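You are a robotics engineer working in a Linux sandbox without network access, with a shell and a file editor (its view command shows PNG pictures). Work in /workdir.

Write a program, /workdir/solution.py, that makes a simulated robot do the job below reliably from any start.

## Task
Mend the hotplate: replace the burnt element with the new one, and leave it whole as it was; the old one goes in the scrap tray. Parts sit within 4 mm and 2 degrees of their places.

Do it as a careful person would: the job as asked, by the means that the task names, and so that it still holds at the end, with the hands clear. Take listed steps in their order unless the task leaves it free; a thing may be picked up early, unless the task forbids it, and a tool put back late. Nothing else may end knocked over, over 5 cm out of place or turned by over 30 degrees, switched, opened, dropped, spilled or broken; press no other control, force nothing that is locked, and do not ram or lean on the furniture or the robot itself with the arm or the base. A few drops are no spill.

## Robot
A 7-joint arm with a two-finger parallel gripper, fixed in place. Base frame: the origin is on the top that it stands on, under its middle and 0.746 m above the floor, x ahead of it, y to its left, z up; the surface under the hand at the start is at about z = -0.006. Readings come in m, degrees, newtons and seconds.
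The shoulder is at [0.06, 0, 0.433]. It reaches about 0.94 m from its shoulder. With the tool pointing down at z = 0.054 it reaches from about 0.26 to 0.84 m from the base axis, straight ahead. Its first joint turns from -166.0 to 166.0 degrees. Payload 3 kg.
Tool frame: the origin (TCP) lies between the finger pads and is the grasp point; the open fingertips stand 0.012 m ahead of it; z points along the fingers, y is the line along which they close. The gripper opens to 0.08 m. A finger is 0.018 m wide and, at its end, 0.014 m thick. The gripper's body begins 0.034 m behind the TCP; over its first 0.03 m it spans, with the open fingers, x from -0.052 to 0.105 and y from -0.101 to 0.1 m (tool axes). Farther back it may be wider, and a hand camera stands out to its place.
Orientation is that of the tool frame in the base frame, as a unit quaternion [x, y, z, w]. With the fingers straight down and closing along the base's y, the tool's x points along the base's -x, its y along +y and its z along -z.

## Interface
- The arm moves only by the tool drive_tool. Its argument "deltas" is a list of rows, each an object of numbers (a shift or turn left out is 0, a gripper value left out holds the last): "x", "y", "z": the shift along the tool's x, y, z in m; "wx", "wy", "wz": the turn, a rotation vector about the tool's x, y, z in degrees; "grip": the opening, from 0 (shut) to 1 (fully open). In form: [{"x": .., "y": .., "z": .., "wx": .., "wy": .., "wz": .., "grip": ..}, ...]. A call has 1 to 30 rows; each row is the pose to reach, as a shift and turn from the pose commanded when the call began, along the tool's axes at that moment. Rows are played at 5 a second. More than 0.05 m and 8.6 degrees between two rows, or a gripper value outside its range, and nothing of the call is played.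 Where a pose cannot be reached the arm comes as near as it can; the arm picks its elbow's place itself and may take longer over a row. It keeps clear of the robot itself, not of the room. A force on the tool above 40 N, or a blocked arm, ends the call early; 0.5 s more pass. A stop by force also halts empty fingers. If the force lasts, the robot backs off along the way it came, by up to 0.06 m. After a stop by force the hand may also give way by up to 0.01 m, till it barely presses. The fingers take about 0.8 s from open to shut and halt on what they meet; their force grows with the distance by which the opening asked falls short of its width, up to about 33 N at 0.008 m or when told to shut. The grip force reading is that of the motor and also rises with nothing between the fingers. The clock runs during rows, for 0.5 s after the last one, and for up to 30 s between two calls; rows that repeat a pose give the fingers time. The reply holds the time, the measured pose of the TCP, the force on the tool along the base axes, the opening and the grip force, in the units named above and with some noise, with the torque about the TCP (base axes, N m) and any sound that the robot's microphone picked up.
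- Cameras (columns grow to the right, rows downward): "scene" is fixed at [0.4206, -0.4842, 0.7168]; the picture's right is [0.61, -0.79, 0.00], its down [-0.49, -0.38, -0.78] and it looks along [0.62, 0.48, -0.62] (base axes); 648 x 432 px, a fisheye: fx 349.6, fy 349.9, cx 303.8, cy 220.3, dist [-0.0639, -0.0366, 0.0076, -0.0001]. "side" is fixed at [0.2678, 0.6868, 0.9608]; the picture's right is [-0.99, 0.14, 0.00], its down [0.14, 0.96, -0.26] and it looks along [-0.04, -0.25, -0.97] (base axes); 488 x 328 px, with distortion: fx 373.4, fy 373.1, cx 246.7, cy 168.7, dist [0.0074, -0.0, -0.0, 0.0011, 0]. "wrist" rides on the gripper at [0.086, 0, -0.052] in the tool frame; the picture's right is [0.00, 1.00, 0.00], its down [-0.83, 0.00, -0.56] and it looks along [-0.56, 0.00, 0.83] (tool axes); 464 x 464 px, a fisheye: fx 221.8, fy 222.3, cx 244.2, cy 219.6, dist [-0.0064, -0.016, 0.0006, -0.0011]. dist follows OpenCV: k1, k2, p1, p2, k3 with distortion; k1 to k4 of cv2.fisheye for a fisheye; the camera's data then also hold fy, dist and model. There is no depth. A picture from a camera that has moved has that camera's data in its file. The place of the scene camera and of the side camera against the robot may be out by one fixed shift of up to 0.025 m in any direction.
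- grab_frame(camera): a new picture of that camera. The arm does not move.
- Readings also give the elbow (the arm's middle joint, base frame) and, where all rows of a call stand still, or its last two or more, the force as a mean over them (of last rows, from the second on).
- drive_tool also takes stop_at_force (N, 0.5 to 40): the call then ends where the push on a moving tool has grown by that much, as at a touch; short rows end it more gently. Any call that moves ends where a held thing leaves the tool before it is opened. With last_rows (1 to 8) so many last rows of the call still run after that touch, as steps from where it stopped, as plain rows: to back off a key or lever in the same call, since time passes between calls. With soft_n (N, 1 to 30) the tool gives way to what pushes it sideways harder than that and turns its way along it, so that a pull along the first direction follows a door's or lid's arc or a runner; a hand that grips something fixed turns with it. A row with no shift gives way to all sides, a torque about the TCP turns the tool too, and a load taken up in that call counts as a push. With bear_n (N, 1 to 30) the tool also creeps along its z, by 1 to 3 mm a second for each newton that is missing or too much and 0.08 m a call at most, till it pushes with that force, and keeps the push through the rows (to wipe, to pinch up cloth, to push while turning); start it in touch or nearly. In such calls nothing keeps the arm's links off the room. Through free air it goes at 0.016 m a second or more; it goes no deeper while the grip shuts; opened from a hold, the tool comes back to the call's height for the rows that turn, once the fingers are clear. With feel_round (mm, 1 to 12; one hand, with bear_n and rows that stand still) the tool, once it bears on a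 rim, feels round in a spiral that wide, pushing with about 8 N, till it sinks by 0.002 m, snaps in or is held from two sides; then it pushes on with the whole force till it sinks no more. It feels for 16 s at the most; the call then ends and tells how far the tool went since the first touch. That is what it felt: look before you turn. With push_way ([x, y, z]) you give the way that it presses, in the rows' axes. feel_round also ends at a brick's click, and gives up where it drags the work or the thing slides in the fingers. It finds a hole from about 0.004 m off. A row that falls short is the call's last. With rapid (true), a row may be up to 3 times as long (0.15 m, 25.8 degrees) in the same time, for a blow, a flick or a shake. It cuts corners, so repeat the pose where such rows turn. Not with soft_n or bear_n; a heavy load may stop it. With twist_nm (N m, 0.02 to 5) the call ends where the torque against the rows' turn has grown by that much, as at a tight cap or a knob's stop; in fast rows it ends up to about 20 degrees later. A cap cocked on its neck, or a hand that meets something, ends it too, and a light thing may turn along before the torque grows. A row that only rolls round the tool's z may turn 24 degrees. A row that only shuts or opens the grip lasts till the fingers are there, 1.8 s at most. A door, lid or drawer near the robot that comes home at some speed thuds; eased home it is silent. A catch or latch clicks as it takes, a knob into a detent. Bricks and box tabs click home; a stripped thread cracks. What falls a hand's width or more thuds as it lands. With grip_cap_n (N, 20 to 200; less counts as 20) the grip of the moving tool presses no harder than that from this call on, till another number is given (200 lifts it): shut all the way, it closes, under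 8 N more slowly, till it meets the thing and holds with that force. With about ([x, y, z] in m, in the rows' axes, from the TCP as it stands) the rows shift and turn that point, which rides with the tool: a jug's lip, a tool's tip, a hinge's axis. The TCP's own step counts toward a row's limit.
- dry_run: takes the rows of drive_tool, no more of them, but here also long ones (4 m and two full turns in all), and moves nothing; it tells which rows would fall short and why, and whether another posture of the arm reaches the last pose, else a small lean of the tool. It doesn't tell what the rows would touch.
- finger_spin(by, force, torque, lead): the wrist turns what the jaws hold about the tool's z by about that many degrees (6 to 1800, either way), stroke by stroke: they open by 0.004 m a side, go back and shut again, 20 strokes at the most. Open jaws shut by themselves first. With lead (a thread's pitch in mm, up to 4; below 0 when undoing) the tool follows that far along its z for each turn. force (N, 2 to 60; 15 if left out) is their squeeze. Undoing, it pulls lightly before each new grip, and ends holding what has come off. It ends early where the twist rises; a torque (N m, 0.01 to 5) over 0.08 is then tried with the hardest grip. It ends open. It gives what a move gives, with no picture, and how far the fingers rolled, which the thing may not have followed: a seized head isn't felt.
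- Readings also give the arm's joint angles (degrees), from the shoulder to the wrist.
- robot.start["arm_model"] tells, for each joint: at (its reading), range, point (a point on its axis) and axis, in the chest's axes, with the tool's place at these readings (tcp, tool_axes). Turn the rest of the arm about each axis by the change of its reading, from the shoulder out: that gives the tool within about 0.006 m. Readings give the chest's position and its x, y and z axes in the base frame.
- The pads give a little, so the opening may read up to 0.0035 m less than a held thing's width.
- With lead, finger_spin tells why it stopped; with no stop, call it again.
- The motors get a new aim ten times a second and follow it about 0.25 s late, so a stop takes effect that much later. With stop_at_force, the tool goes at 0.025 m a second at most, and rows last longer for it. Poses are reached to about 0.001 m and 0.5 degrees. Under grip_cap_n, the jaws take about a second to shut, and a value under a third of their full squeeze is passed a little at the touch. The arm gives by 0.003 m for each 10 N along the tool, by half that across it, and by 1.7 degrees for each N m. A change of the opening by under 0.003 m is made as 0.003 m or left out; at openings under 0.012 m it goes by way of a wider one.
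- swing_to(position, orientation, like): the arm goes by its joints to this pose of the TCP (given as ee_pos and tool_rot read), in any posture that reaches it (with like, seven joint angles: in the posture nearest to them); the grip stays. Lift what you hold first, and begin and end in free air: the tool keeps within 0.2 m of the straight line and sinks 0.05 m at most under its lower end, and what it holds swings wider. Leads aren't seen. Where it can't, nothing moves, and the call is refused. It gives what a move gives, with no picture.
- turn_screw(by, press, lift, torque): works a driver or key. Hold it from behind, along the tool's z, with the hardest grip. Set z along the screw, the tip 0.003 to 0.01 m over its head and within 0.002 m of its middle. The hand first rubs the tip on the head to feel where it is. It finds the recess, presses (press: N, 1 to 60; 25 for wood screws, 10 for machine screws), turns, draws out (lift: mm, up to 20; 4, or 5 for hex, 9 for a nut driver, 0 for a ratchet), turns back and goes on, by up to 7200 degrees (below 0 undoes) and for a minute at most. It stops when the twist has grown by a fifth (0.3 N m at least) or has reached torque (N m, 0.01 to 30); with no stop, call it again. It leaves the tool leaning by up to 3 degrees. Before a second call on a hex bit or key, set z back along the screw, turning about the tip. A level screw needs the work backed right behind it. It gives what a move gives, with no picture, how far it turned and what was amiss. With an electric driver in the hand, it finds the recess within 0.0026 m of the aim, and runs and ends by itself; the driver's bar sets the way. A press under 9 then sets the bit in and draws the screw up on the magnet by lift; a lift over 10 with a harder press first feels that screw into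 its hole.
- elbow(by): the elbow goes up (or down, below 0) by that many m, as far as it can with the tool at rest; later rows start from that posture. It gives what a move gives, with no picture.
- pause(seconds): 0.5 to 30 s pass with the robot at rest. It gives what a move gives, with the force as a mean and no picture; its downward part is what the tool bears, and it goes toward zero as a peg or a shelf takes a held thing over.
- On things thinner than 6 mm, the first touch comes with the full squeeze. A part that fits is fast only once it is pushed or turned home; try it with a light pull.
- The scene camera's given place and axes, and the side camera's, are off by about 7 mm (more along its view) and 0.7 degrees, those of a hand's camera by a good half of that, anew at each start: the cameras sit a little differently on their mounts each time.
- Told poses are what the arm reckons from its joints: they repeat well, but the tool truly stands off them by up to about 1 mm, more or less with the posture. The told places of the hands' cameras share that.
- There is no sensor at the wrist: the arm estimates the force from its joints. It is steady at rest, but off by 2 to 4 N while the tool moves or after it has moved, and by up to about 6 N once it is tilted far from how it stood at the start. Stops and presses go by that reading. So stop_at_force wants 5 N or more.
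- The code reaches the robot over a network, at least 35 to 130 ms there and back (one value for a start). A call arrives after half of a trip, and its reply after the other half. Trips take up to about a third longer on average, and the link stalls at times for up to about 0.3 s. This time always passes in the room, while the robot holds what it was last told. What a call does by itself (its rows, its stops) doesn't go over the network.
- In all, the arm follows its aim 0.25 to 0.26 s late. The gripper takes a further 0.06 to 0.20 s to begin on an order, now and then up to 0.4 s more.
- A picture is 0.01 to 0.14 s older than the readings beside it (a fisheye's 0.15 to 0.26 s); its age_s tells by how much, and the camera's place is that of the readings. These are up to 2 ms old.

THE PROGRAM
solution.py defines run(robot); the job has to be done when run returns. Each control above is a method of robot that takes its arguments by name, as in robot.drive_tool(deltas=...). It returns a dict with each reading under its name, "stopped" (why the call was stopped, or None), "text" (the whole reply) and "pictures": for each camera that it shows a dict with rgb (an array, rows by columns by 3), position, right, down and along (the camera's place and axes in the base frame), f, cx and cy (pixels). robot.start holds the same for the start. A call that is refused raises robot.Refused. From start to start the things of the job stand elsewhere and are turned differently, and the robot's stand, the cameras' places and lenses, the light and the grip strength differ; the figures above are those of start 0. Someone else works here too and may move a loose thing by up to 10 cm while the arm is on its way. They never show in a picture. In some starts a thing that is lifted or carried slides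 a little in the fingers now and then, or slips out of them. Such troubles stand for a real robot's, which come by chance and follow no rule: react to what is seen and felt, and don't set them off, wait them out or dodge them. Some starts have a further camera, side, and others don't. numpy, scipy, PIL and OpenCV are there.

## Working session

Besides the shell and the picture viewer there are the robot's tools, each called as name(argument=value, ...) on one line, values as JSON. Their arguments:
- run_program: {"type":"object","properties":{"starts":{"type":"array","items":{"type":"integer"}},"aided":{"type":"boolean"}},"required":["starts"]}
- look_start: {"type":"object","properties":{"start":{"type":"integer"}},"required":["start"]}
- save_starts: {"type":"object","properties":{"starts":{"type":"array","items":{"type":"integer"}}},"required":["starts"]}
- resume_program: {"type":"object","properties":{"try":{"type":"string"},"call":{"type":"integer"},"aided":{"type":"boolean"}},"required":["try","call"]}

Start 0 reads:
t: 0.0
ee_pos: [0.1778, 0.3702, 0.2808]
tool_rot: [0.0, 1.0, 0.0, 0.0]
contact_force: [0.0, 0.0, 0.0]
ft_torque: [0.0, 0.0, 0.0]
width: 0.0801
grasp_force: 0.1
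joint angles: [71.9, -11.7, 0.5, 157.6, 0.2, 34.2, 72.2]
elbow: [0.064, 0.016, 0.7591]
chest position: [-0.0, -0.0, 0.4329]
chest axes: [[1.0, 0.0002, 0.0], [-0.0002, 1.0, 0.0], [0.0, 0.0, 1.0]]
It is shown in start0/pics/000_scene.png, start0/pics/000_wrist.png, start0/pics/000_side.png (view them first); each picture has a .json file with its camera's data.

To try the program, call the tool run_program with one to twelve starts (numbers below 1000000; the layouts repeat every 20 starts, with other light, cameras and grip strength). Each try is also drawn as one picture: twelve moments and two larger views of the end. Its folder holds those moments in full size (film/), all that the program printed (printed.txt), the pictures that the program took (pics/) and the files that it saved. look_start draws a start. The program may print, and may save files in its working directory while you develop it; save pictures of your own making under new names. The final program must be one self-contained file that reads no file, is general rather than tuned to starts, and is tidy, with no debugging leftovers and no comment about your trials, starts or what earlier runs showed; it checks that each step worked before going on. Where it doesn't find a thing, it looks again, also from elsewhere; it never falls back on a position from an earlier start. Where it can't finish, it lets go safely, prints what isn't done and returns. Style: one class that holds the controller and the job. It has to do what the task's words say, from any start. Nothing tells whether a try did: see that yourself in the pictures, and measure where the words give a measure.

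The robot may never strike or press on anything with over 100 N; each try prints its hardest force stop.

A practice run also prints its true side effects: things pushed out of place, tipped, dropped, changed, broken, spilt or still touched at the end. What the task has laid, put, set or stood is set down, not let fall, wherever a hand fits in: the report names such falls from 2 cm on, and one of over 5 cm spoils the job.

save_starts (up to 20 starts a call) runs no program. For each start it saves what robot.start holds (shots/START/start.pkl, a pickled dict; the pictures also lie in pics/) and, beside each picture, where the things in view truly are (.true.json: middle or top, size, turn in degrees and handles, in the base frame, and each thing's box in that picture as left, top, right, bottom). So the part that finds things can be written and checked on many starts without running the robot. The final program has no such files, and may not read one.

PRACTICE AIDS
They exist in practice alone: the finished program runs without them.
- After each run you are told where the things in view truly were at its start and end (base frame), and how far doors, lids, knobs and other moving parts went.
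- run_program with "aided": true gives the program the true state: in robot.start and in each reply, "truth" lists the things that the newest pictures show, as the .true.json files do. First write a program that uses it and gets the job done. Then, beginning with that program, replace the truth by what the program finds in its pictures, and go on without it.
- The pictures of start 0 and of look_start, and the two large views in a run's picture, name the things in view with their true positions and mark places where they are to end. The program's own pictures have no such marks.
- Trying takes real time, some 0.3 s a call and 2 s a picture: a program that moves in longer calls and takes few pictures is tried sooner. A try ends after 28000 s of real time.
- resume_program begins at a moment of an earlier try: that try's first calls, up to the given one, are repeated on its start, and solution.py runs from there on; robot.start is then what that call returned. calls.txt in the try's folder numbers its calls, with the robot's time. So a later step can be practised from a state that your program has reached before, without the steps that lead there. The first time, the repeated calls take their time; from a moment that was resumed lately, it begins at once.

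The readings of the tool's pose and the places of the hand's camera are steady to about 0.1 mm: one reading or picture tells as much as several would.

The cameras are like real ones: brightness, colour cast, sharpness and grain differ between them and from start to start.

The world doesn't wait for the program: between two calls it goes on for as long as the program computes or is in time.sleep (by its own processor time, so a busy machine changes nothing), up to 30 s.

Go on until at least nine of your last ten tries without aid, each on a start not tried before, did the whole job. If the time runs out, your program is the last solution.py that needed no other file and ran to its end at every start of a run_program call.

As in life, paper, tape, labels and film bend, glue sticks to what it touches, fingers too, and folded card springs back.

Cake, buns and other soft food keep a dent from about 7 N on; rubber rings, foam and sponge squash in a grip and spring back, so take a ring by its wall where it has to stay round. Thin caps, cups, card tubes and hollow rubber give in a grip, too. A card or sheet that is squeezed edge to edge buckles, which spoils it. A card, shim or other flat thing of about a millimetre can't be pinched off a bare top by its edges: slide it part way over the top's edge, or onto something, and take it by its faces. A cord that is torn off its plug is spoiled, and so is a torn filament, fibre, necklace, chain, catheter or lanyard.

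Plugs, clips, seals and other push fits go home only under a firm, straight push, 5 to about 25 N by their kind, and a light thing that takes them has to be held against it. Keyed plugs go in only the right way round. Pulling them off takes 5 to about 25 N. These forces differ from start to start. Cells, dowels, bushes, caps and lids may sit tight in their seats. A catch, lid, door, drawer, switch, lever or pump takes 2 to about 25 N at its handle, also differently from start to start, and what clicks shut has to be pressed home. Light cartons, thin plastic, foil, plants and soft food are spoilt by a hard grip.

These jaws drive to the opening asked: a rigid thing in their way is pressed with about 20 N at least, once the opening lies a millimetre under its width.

```bash
cd /workdir; ls -laR . | head -50; cat start0/pics/*.json
```

```text
.:
total 16
drwxr-xr-x  4 agent agent 4096 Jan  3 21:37 .
drwxr-xr-x 22 root  root  4096 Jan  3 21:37 ..
drwxr-xr-x  2 agent agent 4096 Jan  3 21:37 pics
drwxr-xr-x  3 agent agent 4096 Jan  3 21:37 start0

./pics:
total 8
drwxr-xr-x 2 agent agent 4096 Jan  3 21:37 .
drwxr-xr-x 4 agent agent 4096 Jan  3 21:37 ..

./start0:
total 12
drwxr-xr-x 3 agent agent 4096 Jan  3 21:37 .
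drwxr-xr-x 4 agent agent 4096 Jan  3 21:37 ..
drwxr-xr-x 2 agent agent 4096 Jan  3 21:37 pics

./start0/pics:
total 1008
drwxr-xr-x 2 agent agent   4096 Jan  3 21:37 .
drwxr-xr-x 3 agent agent   4096 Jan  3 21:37 ..
-rw-r--r-- 1 agent agent    275 Jan  1  1970 000_scene.json
-rw-r--r-- 1 agent agent 475467 Jan  1  1970 000_scene.png
-rw-r--r-- 1 agent agent    270 Jan  1  1970 000_side.json
-rw-r--r-- 1 agent agent 244382 Jan  1  1970 000_side.png
-rw-r--r-- 1 agent agent    272 Jan  1  1970 000_wrist.json
-rw-r--r-- 1 agent agent 283554 Jan  1  1970 000_wrist.png
{"position": [0.4206, -0.4842, 0.7168], "right": [0.6087, -0.7934, 0.0], "down": [-0.4919, -0.3774, -0.7846], "along": [0.6225, 0.4776, -0.62], "f": 349.6, "cx": 303.8, "cy": 220.3, "fy": 349.9, "dist": [-0.0639, -0.0366, 0.0076, -0.0001], "model": "fisheye", "age_s": 0.177}{"position": [0.2678, 0.6868, 0.9608], "right": [-0.9899, 0.1418, 0.0], "down": [0.137, 0.9566, -0.2571], "along": [-0.0365, -0.2545, -0.9664], "f": 373.4, "cx": 246.7, "cy": 168.7, "fy": 373.1, "dist": [0.0074, -0.0, -0.0, 0.0011, 0], "model": "radial", "age_s": 0.029}{"position": [0.0908, 0.3691, 0.3316], "right": [-0.0012, 1.0, 0.0013], "down": [0.8269, 0.0003, 0.5623], "along": [0.5623, 0.0018, -0.8269], "f": 221.8, "cx": 244.2, "cy": 219.6, "fy": 222.3, "dist": [-0.0064, -0.016, 0.0006, -0.0011], "model": "fisheye", "age_s": 0.219}
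```

View /workdir/start0/pics/000_scene.png

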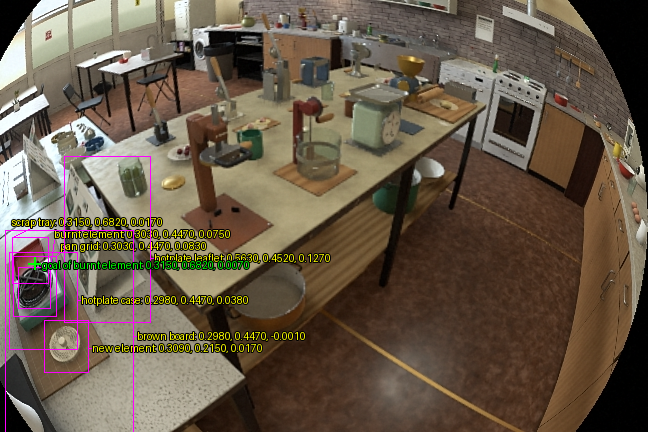

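View /workdir/start0/pics/000_wrist.png

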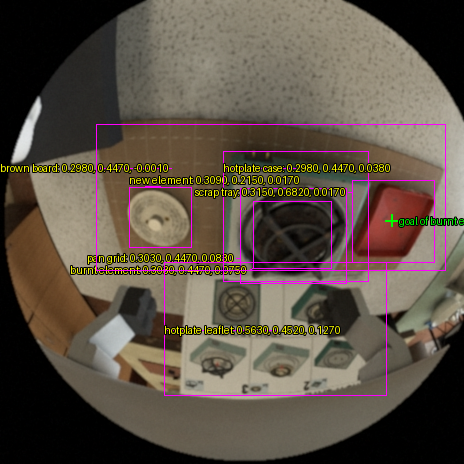

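View /workdir/start0/pics/000_side.png

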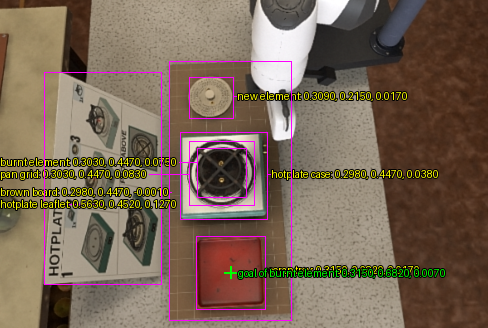

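save_starts(starts=[0,1,2,3,4,5,6,7,8,9,10,11,12,13,14,15,16,17,18,19])

```text
shots/0: start.pkl, pics/000_scene.true.json, pics/000_wrist.true.json, pics/000_side.true.json
shots/1: start.pkl, pics/000_scene.true.json, pics/000_wrist.true.json, pics/000_side.true.json
shots/2: start.pkl, pics/000_scene.true.json, pics/000_wrist.true.json, pics/000_side.true.json
shots/3: start.pkl, pics/000_scene.true.json, pics/000_wrist.true.json, pics/000_side.true.json
shots/4: start.pkl, pics/000_scene.true.json, pics/000_wrist.true.json, pics/000_side.true.json
shots/5: start.pkl, pics/000_scene.true.json, pics/000_wrist.true.json, pics/000_side.true.json
shots/6: start.pkl, pics/000_scene.true.json, pics/000_wrist.true.json, pics/000_side.true.json
shots/7: start.pkl, pics/000_scene.true.json, pics/000_wrist.true.json, pics/000_side.true.json
shots/8: start.pkl, pics/000_scene.true.json, pics/000_wrist.true.json, pics/000_side.true.json
shots/9: start.pkl, pics/000_scene.true.json, pics/000_wrist.true.json, pics/000_side.true.json
shots/10: start.pkl, pics/000_scene.true.json, pics/000_wrist.true.json, pics/000_side.true.json
shots/11: start.pkl, pics/000_scene.true.json, pics/000_wrist.true.json, pics/000_side.true.json
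shots/12: start.pkl, pics/000_scene.true.json, pics/000_wrist.true.json, pics/000_side.true.json
shots/13: start.pkl, pics/000_scene.true.json, pics/000_wrist.true.json, pics/000_side.true.json
shots/14: start.pkl, pics/000_scene.true.json, pics/000_wrist.true.json, pics/000_side.true.json
shots/15: start.pkl, pics/000_scene.true.json, pics/000_wrist.true.json, pics/000_side.true.json
shots/16: start.pkl, pics/000_scene.true.json, pics/000_wrist.true.json, pics/000_side.true.json
shots/17: start.pkl, pics/000_scene.true.json, pics/000_wrist.true.json, pics/000_side.true.json
shots/18: start.pkl, pics/000_scene.true.json, pics/000_wrist.true.json, pics/000_side.true.json
shots/19: start.pkl, pics/000_scene.true.json, pics/000_wrist.true.json, pics/000_side.true.json
```

```bash
cd /workdir; ls -R shots | head -40; cat shots/0/pics/*wrist.true.json; nproc; python3 -c "
import cv2,scipy,numpy;print(cv2.__version__,scipy.__version__,numpy.__version__)"; pip list 2>/dev/null
```

```text
shots:
0
1
10
11
12
13
14
15
16
17
18
19
2
3
4
5
6
7
8
9

shots/0:
pics
start.pkl

shots/0/pics:
000_scene.json
000_scene.png
000_scene.true.json
000_side.json
000_side.png
000_side.true.json
000_wrist.json
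000_wrist.png
000_wrist.true.json

shots/1:
pics
start.pkl
{"time_s": 0.0, "things": [{"name": "pan grid", "centre": [0.303, 0.447, 0.083], "size": [0.162, 0.162, 0.043], "yaw": -95.0, "tilt": 0, "foot_top_z": [0.061, 0.104], "box": [240, 188, 346, 283]}, {"name": "new element", "centre": [0.309, 0.215, 0.017], "size": [0.12, 0.119, 0.027], "yaw": -81.0, "tilt": 0, "foot_top_z": [0.003, 0.03], "box": [129, 187, 191, 247]}, {"name": "burnt element", "centre": [0.303, 0.447, 0.075], "size": [0.12, 0.119, 0.027], "yaw": -95.0, "tilt": 0, "foot_top_z": [0.061, 0.088], "box": [253, 201, 331, 268]}, {"name": "hotplate scrap", "top": [0.315, 0.682, 0.007], "size": [0.154, 0.154], "yaw": -95.0}, {"name": "hotplate case", "centre": [0.298, 0.447, 0.038], "size": [0.21, 0.221, 0.069], "yaw": -95.0, "tilt": 0, "foot_top_z": [0.003, 0.072], "box": [223, 151, 368, 281]}, {"name": "brown board", "centre": [0.298, 0.447, -0.001], "size": [0.68, 0.29, 0.009], "yaw": -95.0, "tilt": 0, "foot_top_z": [-0.006, 0.003], "box": [96, 124, 445, 270]}, {"name": "scrap tray", "centre": [0.315, 0.682, 0.017], "size": [0.16, 0.16, 0.028], "yaw": -95.0, "tilt": 0, "foot_top_z": [0.003, 0.031], "box": [352, 180, 434, 262]}, {"name": "hotplate leaflet", "centre": [0.563, 0.452, 0.127], "size": [0.42, 0.193, 0.265], "yaw": -95.0, "tilt": 0, "foot_top_z": [-0.006, 0.26], "box": [164, 262, 386, 395]}]}2
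4.12.0 1.16.1 2.3.5
```

```bash
cd /workdir; cat > info.py <<'E'
import pickle,json,numpy as np
for s in range(20):
    d=pickle.load(open(f'shots/{s}/start.pkl','rb'))
    if s==0:
        for k,v in d.items():
            if k!='pictures': print(k,v)
    print('==',s,d['ee_pos'],d['tool_rot'],list(d['pictures']), d['pictures']['wrist']['rgb'].shape, d['pictures']['wrist']['f'])
    T={}
    for c in ['scene','wrist','side']:
        for t in json.load(open(f'shots/{s}/pics/000_{c}.true.json'))['things']: T[t['name']]=t
    for n in sorted(T):
        t=T[n]; print('   ',n,t.get('centre',t.get('top')),t['size'],t['yaw'],t.get('foot_top_z'))
E
python3 info.py
```

```text
stopped None
text t: 0.0
ee_pos: [0.1778, 0.3702, 0.2808]
tool_rot: [0.0, 1.0, 0.0, 0.0]
contact_force: [0.0, 0.0, 0.0]
ft_torque: [0.0, 0.0, 0.0]
width: 0.0801
grasp_force: 0.1
joint angles: [71.9, -11.7, 0.5, 157.6, 0.2, 34.2, 72.2]
elbow: [0.064, 0.016, 0.7591]
chest position: [-0.0, -0.0, 0.4329]
chest axes: [[1.0, 0.0002, 0.0], [-0.0002, 1.0, 0.0], [0.0, 0.0, 1.0]]
t 0.0
ee_pos [0.1778, 0.3702, 0.2808]
tool_rot [0.0, 1.0, 0.0, 0.0]
contact_force [0.0, 0.0, 0.0]
ft_torque [0.0, 0.0, 0.0]
width 0.0801
grasp_force 0.1
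joint angles [71.9, -11.7, 0.5, 157.6, 0.2, 34.2, 72.2]
elbow [0.064, 0.016, 0.7591]
chest position [-0.0, -0.0, 0.4329]
chest axes [[1.0, 0.0002, 0.0], [-0.0002, 1.0, 0.0], [0.0, 0.0, 1.0]]
arm_model {'at': [71.86, -11.73, 0.5, 157.56, 0.17, 34.17, 72.19], 'range': [[-164.0, 164.0], [-99.0, 99.0], [-164.0, 164.0], [6.0, 174.0], [-164.0, 164.0], [-33.0, 179.0], [-209.0, 119.0]], 'point': [[0.06, 0.0, 0.0], [0.06, 0.0, 0.0], [0.04, -0.0611, 0.3094], [0.0645, 0.0159, 0.3262], [0.151, 0.2864, 0.0548], [0.151, 0.2864, 0.0548], [0.1779, 0.3702, -0.0521]], 'axis': [[0.0, 0.0, 1.0], [-0.9503, 0.3114, 0.0], [-0.0633, -0.1932, 0.9791], [-0.9529, 0.3032, -0.0018], [0.1717, 0.5348, -0.8274], [-0.9522, 0.3055, -0.0001], [0.0002, 0.0001, -1.0]], 'slides': [False, False, False, False, False, False, False], 'tcp': [0.1779, 0.3702, -0.1521], 'tool_axes': [[-1.0, -0.0004, -0.0002], [-0.0004, 1.0, 0.0001], [0.0002, 0.0001, -1.0]]}
== 0 [0.1778, 0.3702, 0.2808] [0.0, 1.0, 0.0, 0.0] ['scene', 'wrist', 'side'] (464, 464, 3) 221.8
    brown board [0.298, 0.447, -0.001] [0.68, 0.29, 0.009] -95.0 [-0.006, 0.003]
    burnt element [0.303, 0.447, 0.075] [0.12, 0.119, 0.027] -95.0 [0.061, 0.088]
    hotplate case [0.298, 0.447, 0.038] [0.21, 0.221, 0.069] -95.0 [0.003, 0.072]
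    hotplate leaflet [0.563, 0.452, 0.127] [0.42, 0.193, 0.265] -95.0 [-0.006, 0.26]
    hotplate scrap [0.315, 0.682, 0.007] [0.154, 0.154] -95.0 None
    new element [0.309, 0.215, 0.017] [0.12, 0.119, 0.027] -81.0 [0.003, 0.03]
    pan grid [0.303, 0.447, 0.083] [0.162, 0.162, 0.043] -95.0 [0.061, 0.104]
    scrap tray [0.315, 0.682, 0.017] [0.16, 0.16, 0.028] -95.0 [0.003, 0.031]
== 1 [0.3257, -0.3294, 0.3739] [0.0, 1.0, 0.0, 0.0] ['scene', 'wrist', 'side'] (464, 464, 3) 221.8
    brown board [0.316, -0.342, -0.003] [0.68, 0.29, 0.009] 168.0 [-0.007, 0.002]
    burnt element [0.315, -0.347, 0.073] [0.12, 0.119, 0.027] 168.0 [0.06, 0.087]
    hotplate case [0.316, -0.341, 0.036] [0.21, 0.221, 0.069] 168.0 [0.002, 0.071]
    hotplate leaflet [0.246, -0.605, 0.125] [0.42, 0.193, 0.265] 168.0 [-0.007, 0.258]
    hotplate scrap [0.547, -0.387, 0.006] [0.154, 0.154] 168.0 None
    new element [0.048, -0.347, 0.015] [0.12, 0.119, 0.027] 101.0 [0.002, 0.029]
    pan grid [0.315, -0.347, 0.081] [0.162, 0.162, 0.043] 168.0 [0.06, 0.103]
    scrap tray [0.547, -0.387, 0.016] [0.16, 0.16, 0.028] 168.0 [0.002, 0.03]
== 2 [0.4643, 0.1358, 0.3225] [0.0, 1.0, 0.0, 0.0] ['scene', 'wrist', 'side'] (464, 464, 3) 221.8
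    brown board [0.383, 0.327, 0.003] [0.68, 0.29, 0.009] 5.0 [-0.001, 0.008]
    burnt element [0.382, 0.332, 0.08] [0.12, 0.119, 0.027] 5.0 [0.066, 0.093]
    hotplate case [0.383, 0.326, 0.042] [0.21, 0.221, 0.069] 5.0 [0.008, 0.077]
    hotplate scrap [0.149, 0.299, 0.012] [0.154, 0.154] 5.0 None
    new element [0.647, 0.306, 0.021] [0.12, 0.119, 0.027] -87.0 [0.008, 0.035]
    pan grid [0.382, 0.332, 0.087] [0.162, 0.162, 0.043] 5.0 [0.066, 0.109]
== 3 [0.461, 0.0962, 0.3094] [0.0, 1.0, 0.0, 0.0] ['scene', 'wrist', 'side'] (464, 464, 3) 221.8
    brown board [0.515, 0.12, -0.003] [0.68, 0.29, 0.009] -137.0 [-0.008, 0.001]
    burnt element [0.519, 0.117, 0.073] [0.12, 0.119, 0.027] -137.0 [0.059, 0.086]
    hotplate case [0.515, 0.121, 0.036] [0.21, 0.221, 0.069] -137.0 [0.001, 0.07]
    hotplate leaflet [0.723, -0.047, 0.125] [0.42, 0.193, 0.265] -137.0 [-0.008, 0.257]
    hotplate scrap [0.684, 0.284, 0.005] [0.154, 0.154] -137.0 None
    new element [0.36, -0.059, 0.015] [0.12, 0.119, 0.027] -52.0 [0.001, 0.028]
    pan grid [0.519, 0.117, 0.081] [0.162, 0.162, 0.043] -137.0 [0.059, 0.102]
    scrap tray [0.684, 0.284, 0.015] [0.16, 0.16, 0.028] -137.0 [0.001, 0.029]
== 4 [0.4197, -0.2436, 0.3575] [0.0, 1.0, -0.001, 0.0] ['scene', 'wrist', 'side'] (464, 464, 3) 221.8
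    burnt element [0.547, 0.102, 0.071] [0.12, 0.119, 0.027] -137.0 [0.058, 0.085]
    hotplate leaflet [0.676, -0.137, 0.123] [0.42, 0.193, 0.265] -137.0 [-0.009, 0.256]
    hotplate scrap [0.711, 0.27, 0.004] [0.154, 0.154] -137.0 None
    new element [0.401, -0.099, 0.013] [0.12, 0.119, 0.027] 84.0 [0.0, 0.027]
    pan grid [0.547, 0.102, 0.079] [0.162, 0.162, 0.043] -137.0 [0.058, 0.101]Traceback (most recent call last):
  File "/workdir/info.py", line 12, in <module>
    t=T[n]; print('   ',n,t.get('centre',t.get('top')),t['size'],t['yaw'],t.get('foot_top_z'))
                                                       ~^^^^^^^^
KeyError: 'size'
```

```bash
cd /workdir; cat > info.py <<'E'
import pickle,json,numpy as np
for s in range(20):
    d=pickle.load(open(f'shots/{s}/start.pkl','rb'))
    w=d['pictures']['wrist']
    print('==',s,d['ee_pos'],d['joint angles'],list(d['pictures']), w['rgb'].shape, w['f'],w['cx'],w['cy'],w.get('model'),d['chest position'])
    T={}
    for c in ['scene','wrist','side']:
        for t in json.load(open(f'shots/{s}/pics/000_{c}.true.json'))['things']: T[t['name']]=t
    for n in sorted(T):
        t=T[n]
        if n in('brown board','hotplate scrap','pan grid'): continue
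        print('   ',n,t.get('centre',t.get('top')),t.get('size'),t.get('yaw'),t.get('foot_top_z')) if 'size' in t else print('   ',t)
E
python3 info.py
python3 -c "
import pickle,numpy as np,cv2
for c,nc in (('wrist',4),('side',4),('scene',3)):
  ims=[pickle.load(open(f'shots/{s}/start.pkl','rb'))['pictures'][c]['rgb'] for s in range(20)]
  print([i.shape for i in ims])
  ims=[cv2.putText(np.ascontiguousarray(cv2.resize(i,ims[0].shape[1::-1])),str(k),(5,25),0,1,(255,255,0),2) for k,i in enumerate(ims)]
  while len(ims)%nc: ims.append(ims[0]*0)
  cv2.imwrite(f'pics/all_{c}.png',np.vstack([np.hstack(ims[i:i+nc]) for i in range(0,len(ims),nc)])[...,::-1])
"
```

```text
== 0 [0.1778, 0.3702, 0.2808] [71.9, -11.7, 0.5, 157.6, 0.2, 34.2, 72.2] ['scene', 'wrist', 'side'] (464, 464, 3) 221.8 244.2 219.6 fisheye [-0.0, -0.0, 0.4329]
    burnt element [0.303, 0.447, 0.075] [0.12, 0.119, 0.027] -95.0 [0.061, 0.088]
    hotplate case [0.298, 0.447, 0.038] [0.21, 0.221, 0.069] -95.0 [0.003, 0.072]
    hotplate leaflet [0.563, 0.452, 0.127] [0.42, 0.193, 0.265] -95.0 [-0.006, 0.26]
    new element [0.309, 0.215, 0.017] [0.12, 0.119, 0.027] -81.0 [0.003, 0.03]
    scrap tray [0.315, 0.682, 0.017] [0.16, 0.16, 0.028] -95.0 [0.003, 0.031]
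== 1 [0.3257, -0.3294, 0.3739] [-50.5, -17.2, -0.6, 146.3, -0.2, 50.9, -51.0] ['scene', 'wrist', 'side'] (464, 464, 3) 221.8 244.2 219.6 fisheye [-0.0, -0.0, 0.4331]
    burnt element [0.315, -0.347, 0.073] [0.12, 0.119, 0.027] 168.0 [0.06, 0.087]
    hotplate case [0.316, -0.341, 0.036] [0.21, 0.221, 0.069] 168.0 [0.002, 0.071]
    hotplate leaflet [0.246, -0.605, 0.125] [0.42, 0.193, 0.265] 168.0 [-0.007, 0.258]
    new element [0.048, -0.347, 0.015] [0.12, 0.119, 0.027] 101.0 [0.002, 0.029]
    scrap tray [0.547, -0.387, 0.016] [0.16, 0.16, 0.028] 168.0 [0.002, 0.03]
== 2 [0.4643, 0.1358, 0.3225] [16.8, -11.2, 1.7, 149.0, 0.5, 42.2, 18.2] ['scene', 'wrist', 'side'] (464, 464, 3) 221.8 244.2 219.6 fisheye [-0.0001, -0.0, 0.433]
    burnt element [0.382, 0.332, 0.08] [0.12, 0.119, 0.027] 5.0 [0.066, 0.093]
    hotplate case [0.383, 0.326, 0.042] [0.21, 0.221, 0.069] 5.0 [0.008, 0.077]
    new element [0.647, 0.306, 0.021] [0.12, 0.119, 0.027] -87.0 [0.008, 0.035]
== 3 [0.461, 0.0962, 0.3094] [11.7, -11.9, 1.8, 152.2, 0.6, 39.6, 13.0] ['scene', 'wrist', 'side'] (464, 464, 3) 221.8 244.2 219.6 fisheye [0.0001, -0.0002, 0.4328]
    burnt element [0.519, 0.117, 0.073] [0.12, 0.119, 0.027] -137.0 [0.059, 0.086]
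    hotplate case [0.515, 0.121, 0.036] [0.21, 0.221, 0.069] -137.0 [0.001, 0.07]
    hotplate leaflet [0.723, -0.047, 0.125] [0.42, 0.193, 0.265] -137.0 [-0.008, 0.257]
    new element [0.36, -0.059, 0.015] [0.12, 0.119, 0.027] -52.0 [0.001, 0.028]
    scrap tray [0.684, 0.284, 0.015] [0.16, 0.16, 0.028] -137.0 [0.001, 0.029]
== 4 [0.4197, -0.2436, 0.3575] [14.2, -20.2, -48.0, 144.9, -19.5, 50.5, -19.3] ['scene', 'wrist', 'side'] (464, 464, 3) 221.8 244.2 219.6 fisheye [0.0002, 0.0, 0.4331]
    burnt element [0.547, 0.102, 0.071] [0.12, 0.119, 0.027] -137.0 [0.058, 0.085]
    hotplate leaflet [0.676, -0.137, 0.123] [0.42, 0.193, 0.265] -137.0 [-0.009, 0.256]
    new element [0.401, -0.099, 0.013] [0.12, 0.119, 0.027] 84.0 [0.0, 0.027]
    {'name': 'seamer head', 'centre': [0.742, -0.551, 0.336], 'handles': [[0.694, -0.596, 0.336]], 'moves': 'slides', 'axis': [0.0, 0.0, -1.0], 'now': 0.0, 'shut_open': [0.0, 0.076]}
== 5 [0.4254, -0.2336, 0.3602] [12.6, -19.7, -45.0, 145.0, -17.9, 50.6, -19.0] ['scene', 'wrist', 'side'] (464, 464, 3) 221.8 244.2 219.6 fisheye [0.0001, 0.0, 0.433]
    burnt element [0.383, -0.364, 0.078] [0.12, 0.119, 0.027] 166.0 [0.065, 0.092]
    hotplate case [0.384, -0.359, 0.041] [0.21, 0.221, 0.069] 166.0 [0.006, 0.075]
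    new element [0.103, -0.285, 0.02] [0.12, 0.119, 0.027] -102.0 [0.006, 0.033]
    scrap tray [0.613, -0.413, 0.02] [0.16, 0.16, 0.028] 166.0 [0.006, 0.034]
== 6 [0.5209, -0.147, 0.2772] [-16.1, 3.4, -1.6, 140.1, 0.1, 36.6, -18.0] ['scene', 'wrist', 'side'] (464, 464, 3) 221.8 244.2 219.6 fisheye [-0.0, -0.0001, 0.4328]
    burnt element [0.501, 0.083, 0.08] [0.12, 0.119, 0.027] -140.0 [0.067, 0.094]
    gherkin [0.874, -0.256, 0.17] [0.025, 0.025, 0.091] 70.0 [0.124, 0.215]
    hotplate case [0.498, 0.087, 0.043] [0.21, 0.221, 0.069] -140.0 [0.008, 0.077]
    hotplate leaflet [0.665, -0.112, 0.132] [0.42, 0.193, 0.265] -140.0 [-0.001, 0.265]
    new element [0.327, -0.136, 0.022] [0.12, 0.119, 0.027] 3.0 [0.008, 0.035]
    open gherkin jar [0.882, -0.237, 0.179] [0.086, 0.086, 0.118] -50.0 [0.119, 0.238]
== 7 [0.4778, -0.0842, 0.3348] [5.7, -13.3, -17.4, 148.4, -5.6, 44.5, -7.2] ['scene', 'wrist', 'side'] (464, 464, 3) 221.8 244.2 219.6 fisheye [0.0, -0.0, 0.433]
    burnt element [0.453, 0.167, 0.079] [0.12, 0.119, 0.027] -174.0 [0.066, 0.093]
    gherkin [0.6, -0.328, 0.164] [0.025, 0.025, 0.082] -84.0 [0.123, 0.205]
    hotplate case [0.453, 0.173, 0.042] [0.21, 0.221, 0.069] -174.0 [0.007, 0.076]
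    hotplate leaflet [0.48, -0.086, 0.131] [0.42, 0.193, 0.265] -174.0 [-0.002, 0.264]
    new element [0.252, 0.259, 0.021] [0.12, 0.119, 0.027] 179.0 [0.007, 0.034]
    open gherkin jar [0.588, -0.311, 0.178] [0.086, 0.086, 0.118] -84.0 [0.118, 0.237]
    tin lid [0.541, -0.437, 0.122] [0.084, 0.084, 0.008] -84.0 [0.118, 0.126]
== 8 [0.049, 0.5314, 0.372] [90.9, 1.1, 0.2, 126.4, 0.0, 52.6, 91.2] ['scene', 'wrist', 'side'] (464, 464, 3) 221.8 244.2 219.6 fisheye [0.0001, 0.0, 0.4331]
    burnt element [0.243, 0.457, 0.077] [0.12, 0.119, 0.027] -88.0 [0.063, 0.09]
    hotplate case [0.238, 0.456, 0.04] [0.21, 0.221, 0.069] -88.0 [0.005, 0.074]
    new element [0.326, 0.235, 0.019] [0.12, 0.119, 0.027] -97.0 [0.005, 0.032]
    scrap tray [0.227, 0.691, 0.019] [0.16, 0.16, 0.028] -88.0 [0.005, 0.033]
== 9 [0.2566, 0.4758, 0.3251] [67.3, 2.6, 0.2, 132.4, 0.0, 45.1, 67.5] ['scene', 'wrist', 'side'] (464, 464, 3) 221.8 244.2 219.6 fisheye [0.0001, 0.0001, 0.4329]
    burnt element [0.443, 0.25, 0.076] [0.12, 0.119, 0.027] 6.0 [0.063, 0.09]
    gherkin [0.299, 0.746, 0.162] [0.025, 0.025, 0.082] 96.0 [0.121, 0.203]
    hotplate case [0.444, 0.245, 0.039] [0.21, 0.221, 0.069] 6.0 [0.005, 0.074]
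    hotplate leaflet [0.41, 0.508, 0.128] [0.42, 0.193, 0.265] 4.0 [-0.004, 0.261]
    new element [0.731, 0.329, 0.018] [0.12, 0.119, 0.027] -161.0 [0.005, 0.032]
    open gherkin jar [0.31, 0.729, 0.175] [0.086, 0.086, 0.118] 96.0 [0.116, 0.234]
    scrap tray [0.211, 0.217, 0.019] [0.16, 0.16, 0.028] 6.0 [0.005, 0.033]
    tin lid [0.358, 0.855, 0.12] [0.084, 0.084, 0.008] 96.0 [0.116, 0.124]
== 10 [0.4522, 0.3302, 0.307] [39.3, 4.1, 0.7, 133.5, -0.1, 42.4, 40.2] ['scene', 'wrist', 'side'] (464, 464, 3) 221.8 244.2 219.6 fisheye [-0.0001, -0.0, 0.4331]
    burnt element [0.504, 0.14, 0.072] [0.12, 0.119, 0.027] 169.0 [0.059, 0.086]
    hotplate case [0.505, 0.145, 0.035] [0.21, 0.221, 0.069] 169.0 [0.001, 0.07]
    new element [0.321, 0.247, 0.014] [0.12, 0.119, 0.027] -117.0 [0.001, 0.028]
== 11 [0.3228, 0.4088, 0.3783] [53.7, -6.8, 3.5, 134.8, 0.5, 52.0, 56.9] ['scene', 'wrist', 'side'] (464, 464, 3) 221.8 244.2 219.6 fisheye [0.0, 0.0001, 0.4329]
    burnt element [0.533, 0.132, 0.077] [0.12, 0.119, 0.027] -136.0 [0.064, 0.091]
    new element [0.341, -0.043, 0.019] [0.12, 0.119, 0.027] -123.0 [0.006, 0.033]
== 12 [0.2581, 0.4586, 0.3107] [66.2, 1.8, 0.4, 135.9, 0.0, 42.3, 66.8] ['scene', 'wrist', 'side'] (464, 464, 3) 221.8 244.2 219.6 fisheye [-0.0, 0.0, 0.433]
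    burnt element [0.479, 0.192, 0.08] [0.12, 0.119, 0.027] -129.0 [0.066, 0.093]
    hotplate case [0.474, 0.195, 0.043] [0.21, 0.221, 0.069] -129.0 [0.008, 0.077]
    new element [0.336, 0.061, 0.022] [0.12, 0.119, 0.027] 147.0 [0.008, 0.035]
== 13 [-0.0317, 0.4092, 0.3257] [52.6, -19.8, 51.2, 149.4, 21.7, 45.4, 86.5] ['scene', 'wrist', 'side'] (464, 464, 3) 221.8 244.2 219.6 fisheye [-0.0001, -0.0, 0.4328]
    burnt element [0.208, 0.435, 0.075] [0.12, 0.119, 0.027] -121.0 [0.062, 0.089]
    hotplate case [0.204, 0.438, 0.038] [0.21, 0.221, 0.069] -121.0 [0.004, 0.073]
    new element [0.02, 0.318, 0.017] [0.12, 0.119, 0.027] 62.0 [0.004, 0.031]
== 14 [0.4626, -0.1455, 0.3532] [6.8, -15.9, -26.8, 146.8, -9.6, 47.9, -12.7] ['scene', 'wrist', 'side'] (464, 464, 3) 221.8 244.2 219.6 fisheye [-0.0001, -0.0001, 0.4329]
    burnt element [0.536, 0.176, 0.072] [0.12, 0.119, 0.027] -13.0 [0.059, 0.086]
    new element [0.77, 0.062, 0.014] [0.12, 0.119, 0.027] -105.0 [0.001, 0.028]
== 15 [0.4183, -0.3555, 0.3014] [-42.7, 3.5, -2.0, 135.3, 0.2, 41.2, -44.9] ['scene', 'wrist', 'side'] (464, 464, 3) 221.8 244.2 219.6 fisheye [0.0, -0.0001, 0.4329]
    burnt element [0.358, -0.012, 0.076] [0.12, 0.119, 0.027] -129.0 [0.063, 0.09]
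    gherkin [0.797, -0.232, 0.163] [0.025, 0.025, 0.085] 1.0 [0.121, 0.206]
    hotplate case [0.354, -0.008, 0.039] [0.21, 0.221, 0.069] -129.0 [0.005, 0.074]
    hotplate leaflet [0.557, -0.171, 0.128] [0.42, 0.193, 0.265] -129.0 [-0.004, 0.261]
    new element [0.212, -0.268, 0.018] [0.12, 0.119, 0.027] 101.0 [0.005, 0.032]
    open gherkin jar [0.793, -0.252, 0.175] [0.086, 0.086, 0.118] -39.0 [0.116, 0.234]
    {'name': 'seamer head', 'centre': [0.643, -0.631, 0.341], 'handles': [[0.602, -0.682, 0.341]], 'moves': 'slides', 'axis': [0.0, 0.0, -1.0], 'now': 0.0, 'shut_open': [0.0, 0.076]}
    {'name': 'seaming roller', 'centre': [0.694, -0.653, 0.319], 'moves': 'turns', 'axis': [0.0, 0.0, 1.0], 'pivot': [0.652, -0.62, 0.326], 'now': 0.0, 'shut_open': [0.0, 360.0]}
== 16 [0.2843, 0.4045, 0.3394] [57.7, -7.1, 3.4, 141.6, 0.6, 45.5, 60.6] ['scene', 'wrist', 'side'] (464, 464, 3) 221.8 244.2 219.6 fisheye [0.0001, -0.0001, 0.433]
    burnt element [0.479, 0.16, 0.078] [0.12, 0.119, 0.027] -130.0 [0.065, 0.092]
    hotplate case [0.475, 0.164, 0.041] [0.21, 0.221, 0.069] -130.0 [0.006, 0.075]
    new element [0.369, -0.071, 0.02] [0.12, 0.119, 0.027] -150.0 [0.006, 0.033]
== 17 [0.4228, -0.2375, 0.3472] [14.3, -18.6, -47.6, 145.8, -18.4, 48.5, -19.4] ['scene', 'wrist', 'side'] (464, 464, 3) 221.8 244.2 219.6 fisheye [-0.0001, -0.0, 0.433]
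    burnt element [0.477, 0.134, 0.072] [0.12, 0.119, 0.027] -141.0 [0.058, 0.085]
    hotplate leaflet [0.669, -0.041, 0.124] [0.42, 0.193, 0.265] -141.0 [-0.009, 0.257]
    {'name': 'jar seamer crank', 'centre': [0.711, -0.553, 0.321], 'handles': [[0.727, -0.573, 0.291]], 'moves': 'turns', 'axis': [0.63, -0.78, 0.0], 'pivot': [0.686, -0.522, 0.381], 'now': 0.0, 'shut_open': [0.0, 360.0]}
    new element [0.319, -0.064, 0.014] [0.12, 0.119, 0.027] -80.0 [0.0, 0.027]
    {'name': 'seamer head', 'centre': [0.624, -0.532, 0.337], 'handles': [[0.573, -0.573, 0.336]], 'moves': 'slides', 'axis': [0.0, 0.0, -1.0], 'now': 0.0, 'shut_open': [0.0, 0.076]}
    {'name': 'seaming roller', 'centre': [0.669, -0.565, 0.315], 'moves': 'turns', 'axis': [0.0, 0.0, 1.0], 'pivot': [0.635, -0.523, 0.321], 'now': 0.0, 'shut_open': [0.0, 360.0]}
== 18 [0.5033, 0.2457, 0.2787] [28.7, 6.5, 0.2, 135.6, 0.0, 38.0, 29.0] ['scene', 'wrist', 'side'] (464, 464, 3) 221.8 244.2 219.6 fisheye [-0.0, 0.0001, 0.433]
    burnt element [0.499, 0.119, 0.077] [0.12, 0.119, 0.027] -137.0 [0.064, 0.091]
    hotplate case [0.495, 0.123, 0.04] [0.21, 0.221, 0.069] -137.0 [0.005, 0.074]
    hotplate leaflet [0.674, -0.067, 0.129] [0.42, 0.193, 0.265] -137.0 [-0.004, 0.262]
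    new element [0.34, -0.109, 0.019] [0.12, 0.119, 0.027] 102.0 [0.005, 0.032]
    scrap tray [0.663, 0.287, 0.019] [0.16, 0.16, 0.028] -137.0 [0.005, 0.033]
== 19 [0.3066, 0.3322, 0.3564] [51.5, -17.2, 1.9, 149.3, 0.8, 47.9, 52.9] ['scene', 'wrist', 'side'] (464, 464, 3) 221.8 244.2 219.6 fisheye [-0.0, -0.0001, 0.433]
    burnt element [0.447, 0.157, 0.078] [0.12, 0.119, 0.027] -122.0 [0.065, 0.092]
    hotplate case [0.442, 0.16, 0.041] [0.21, 0.221, 0.069] -122.0 [0.007, 0.076]
    new element [0.283, 0.027, 0.02] [0.12, 0.119, 0.027] -48.0 [0.007, 0.034]
    scrap tray [0.562, 0.362, 0.021] [0.16, 0.16, 0.028] -122.0 [0.007, 0.035]
[(464, 464, 3), (464, 464, 3), (464, 464, 3), (464, 464, 3), (464, 464, 3), (464, 464, 3), (464, 464, 3), (464, 464, 3), (464, 464, 3), (464, 464, 3), (464, 464, 3), (464, 464, 3), (464, 464, 3), (464, 464, 3), (464, 464, 3), (464, 464, 3), (464, 464, 3), (464, 464, 3), (464, 464, 3), (464, 464, 3)]
[(328, 488, 3), (328, 488, 3), (328, 488, 3), (328, 488, 3), (328, 488, 3), (328, 488, 3), (328, 488, 3), (328, 488, 3), (328, 488, 3), (328, 488, 3), (328, 488, 3), (328, 488, 3), (328, 488, 3), (328, 488, 3), (328, 488, 3), (328, 488, 3), (328, 488, 3), (328, 488, 3), (328, 488, 3), (328, 488, 3)]
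[(432, 648, 3), (432, 648, 3), (432, 648, 3), (432, 648, 3), (432, 648, 3), (432, 648, 3), (432, 648, 3), (432, 648, 3), (432, 648, 3), (432, 648, 3), (432, 648, 3), (432, 648, 3), (432, 648, 3), (432, 648, 3), (432, 648, 3), (432, 648, 3), (432, 648, 3), (432, 648, 3), (432, 648, 3), (432, 648, 3)]
```

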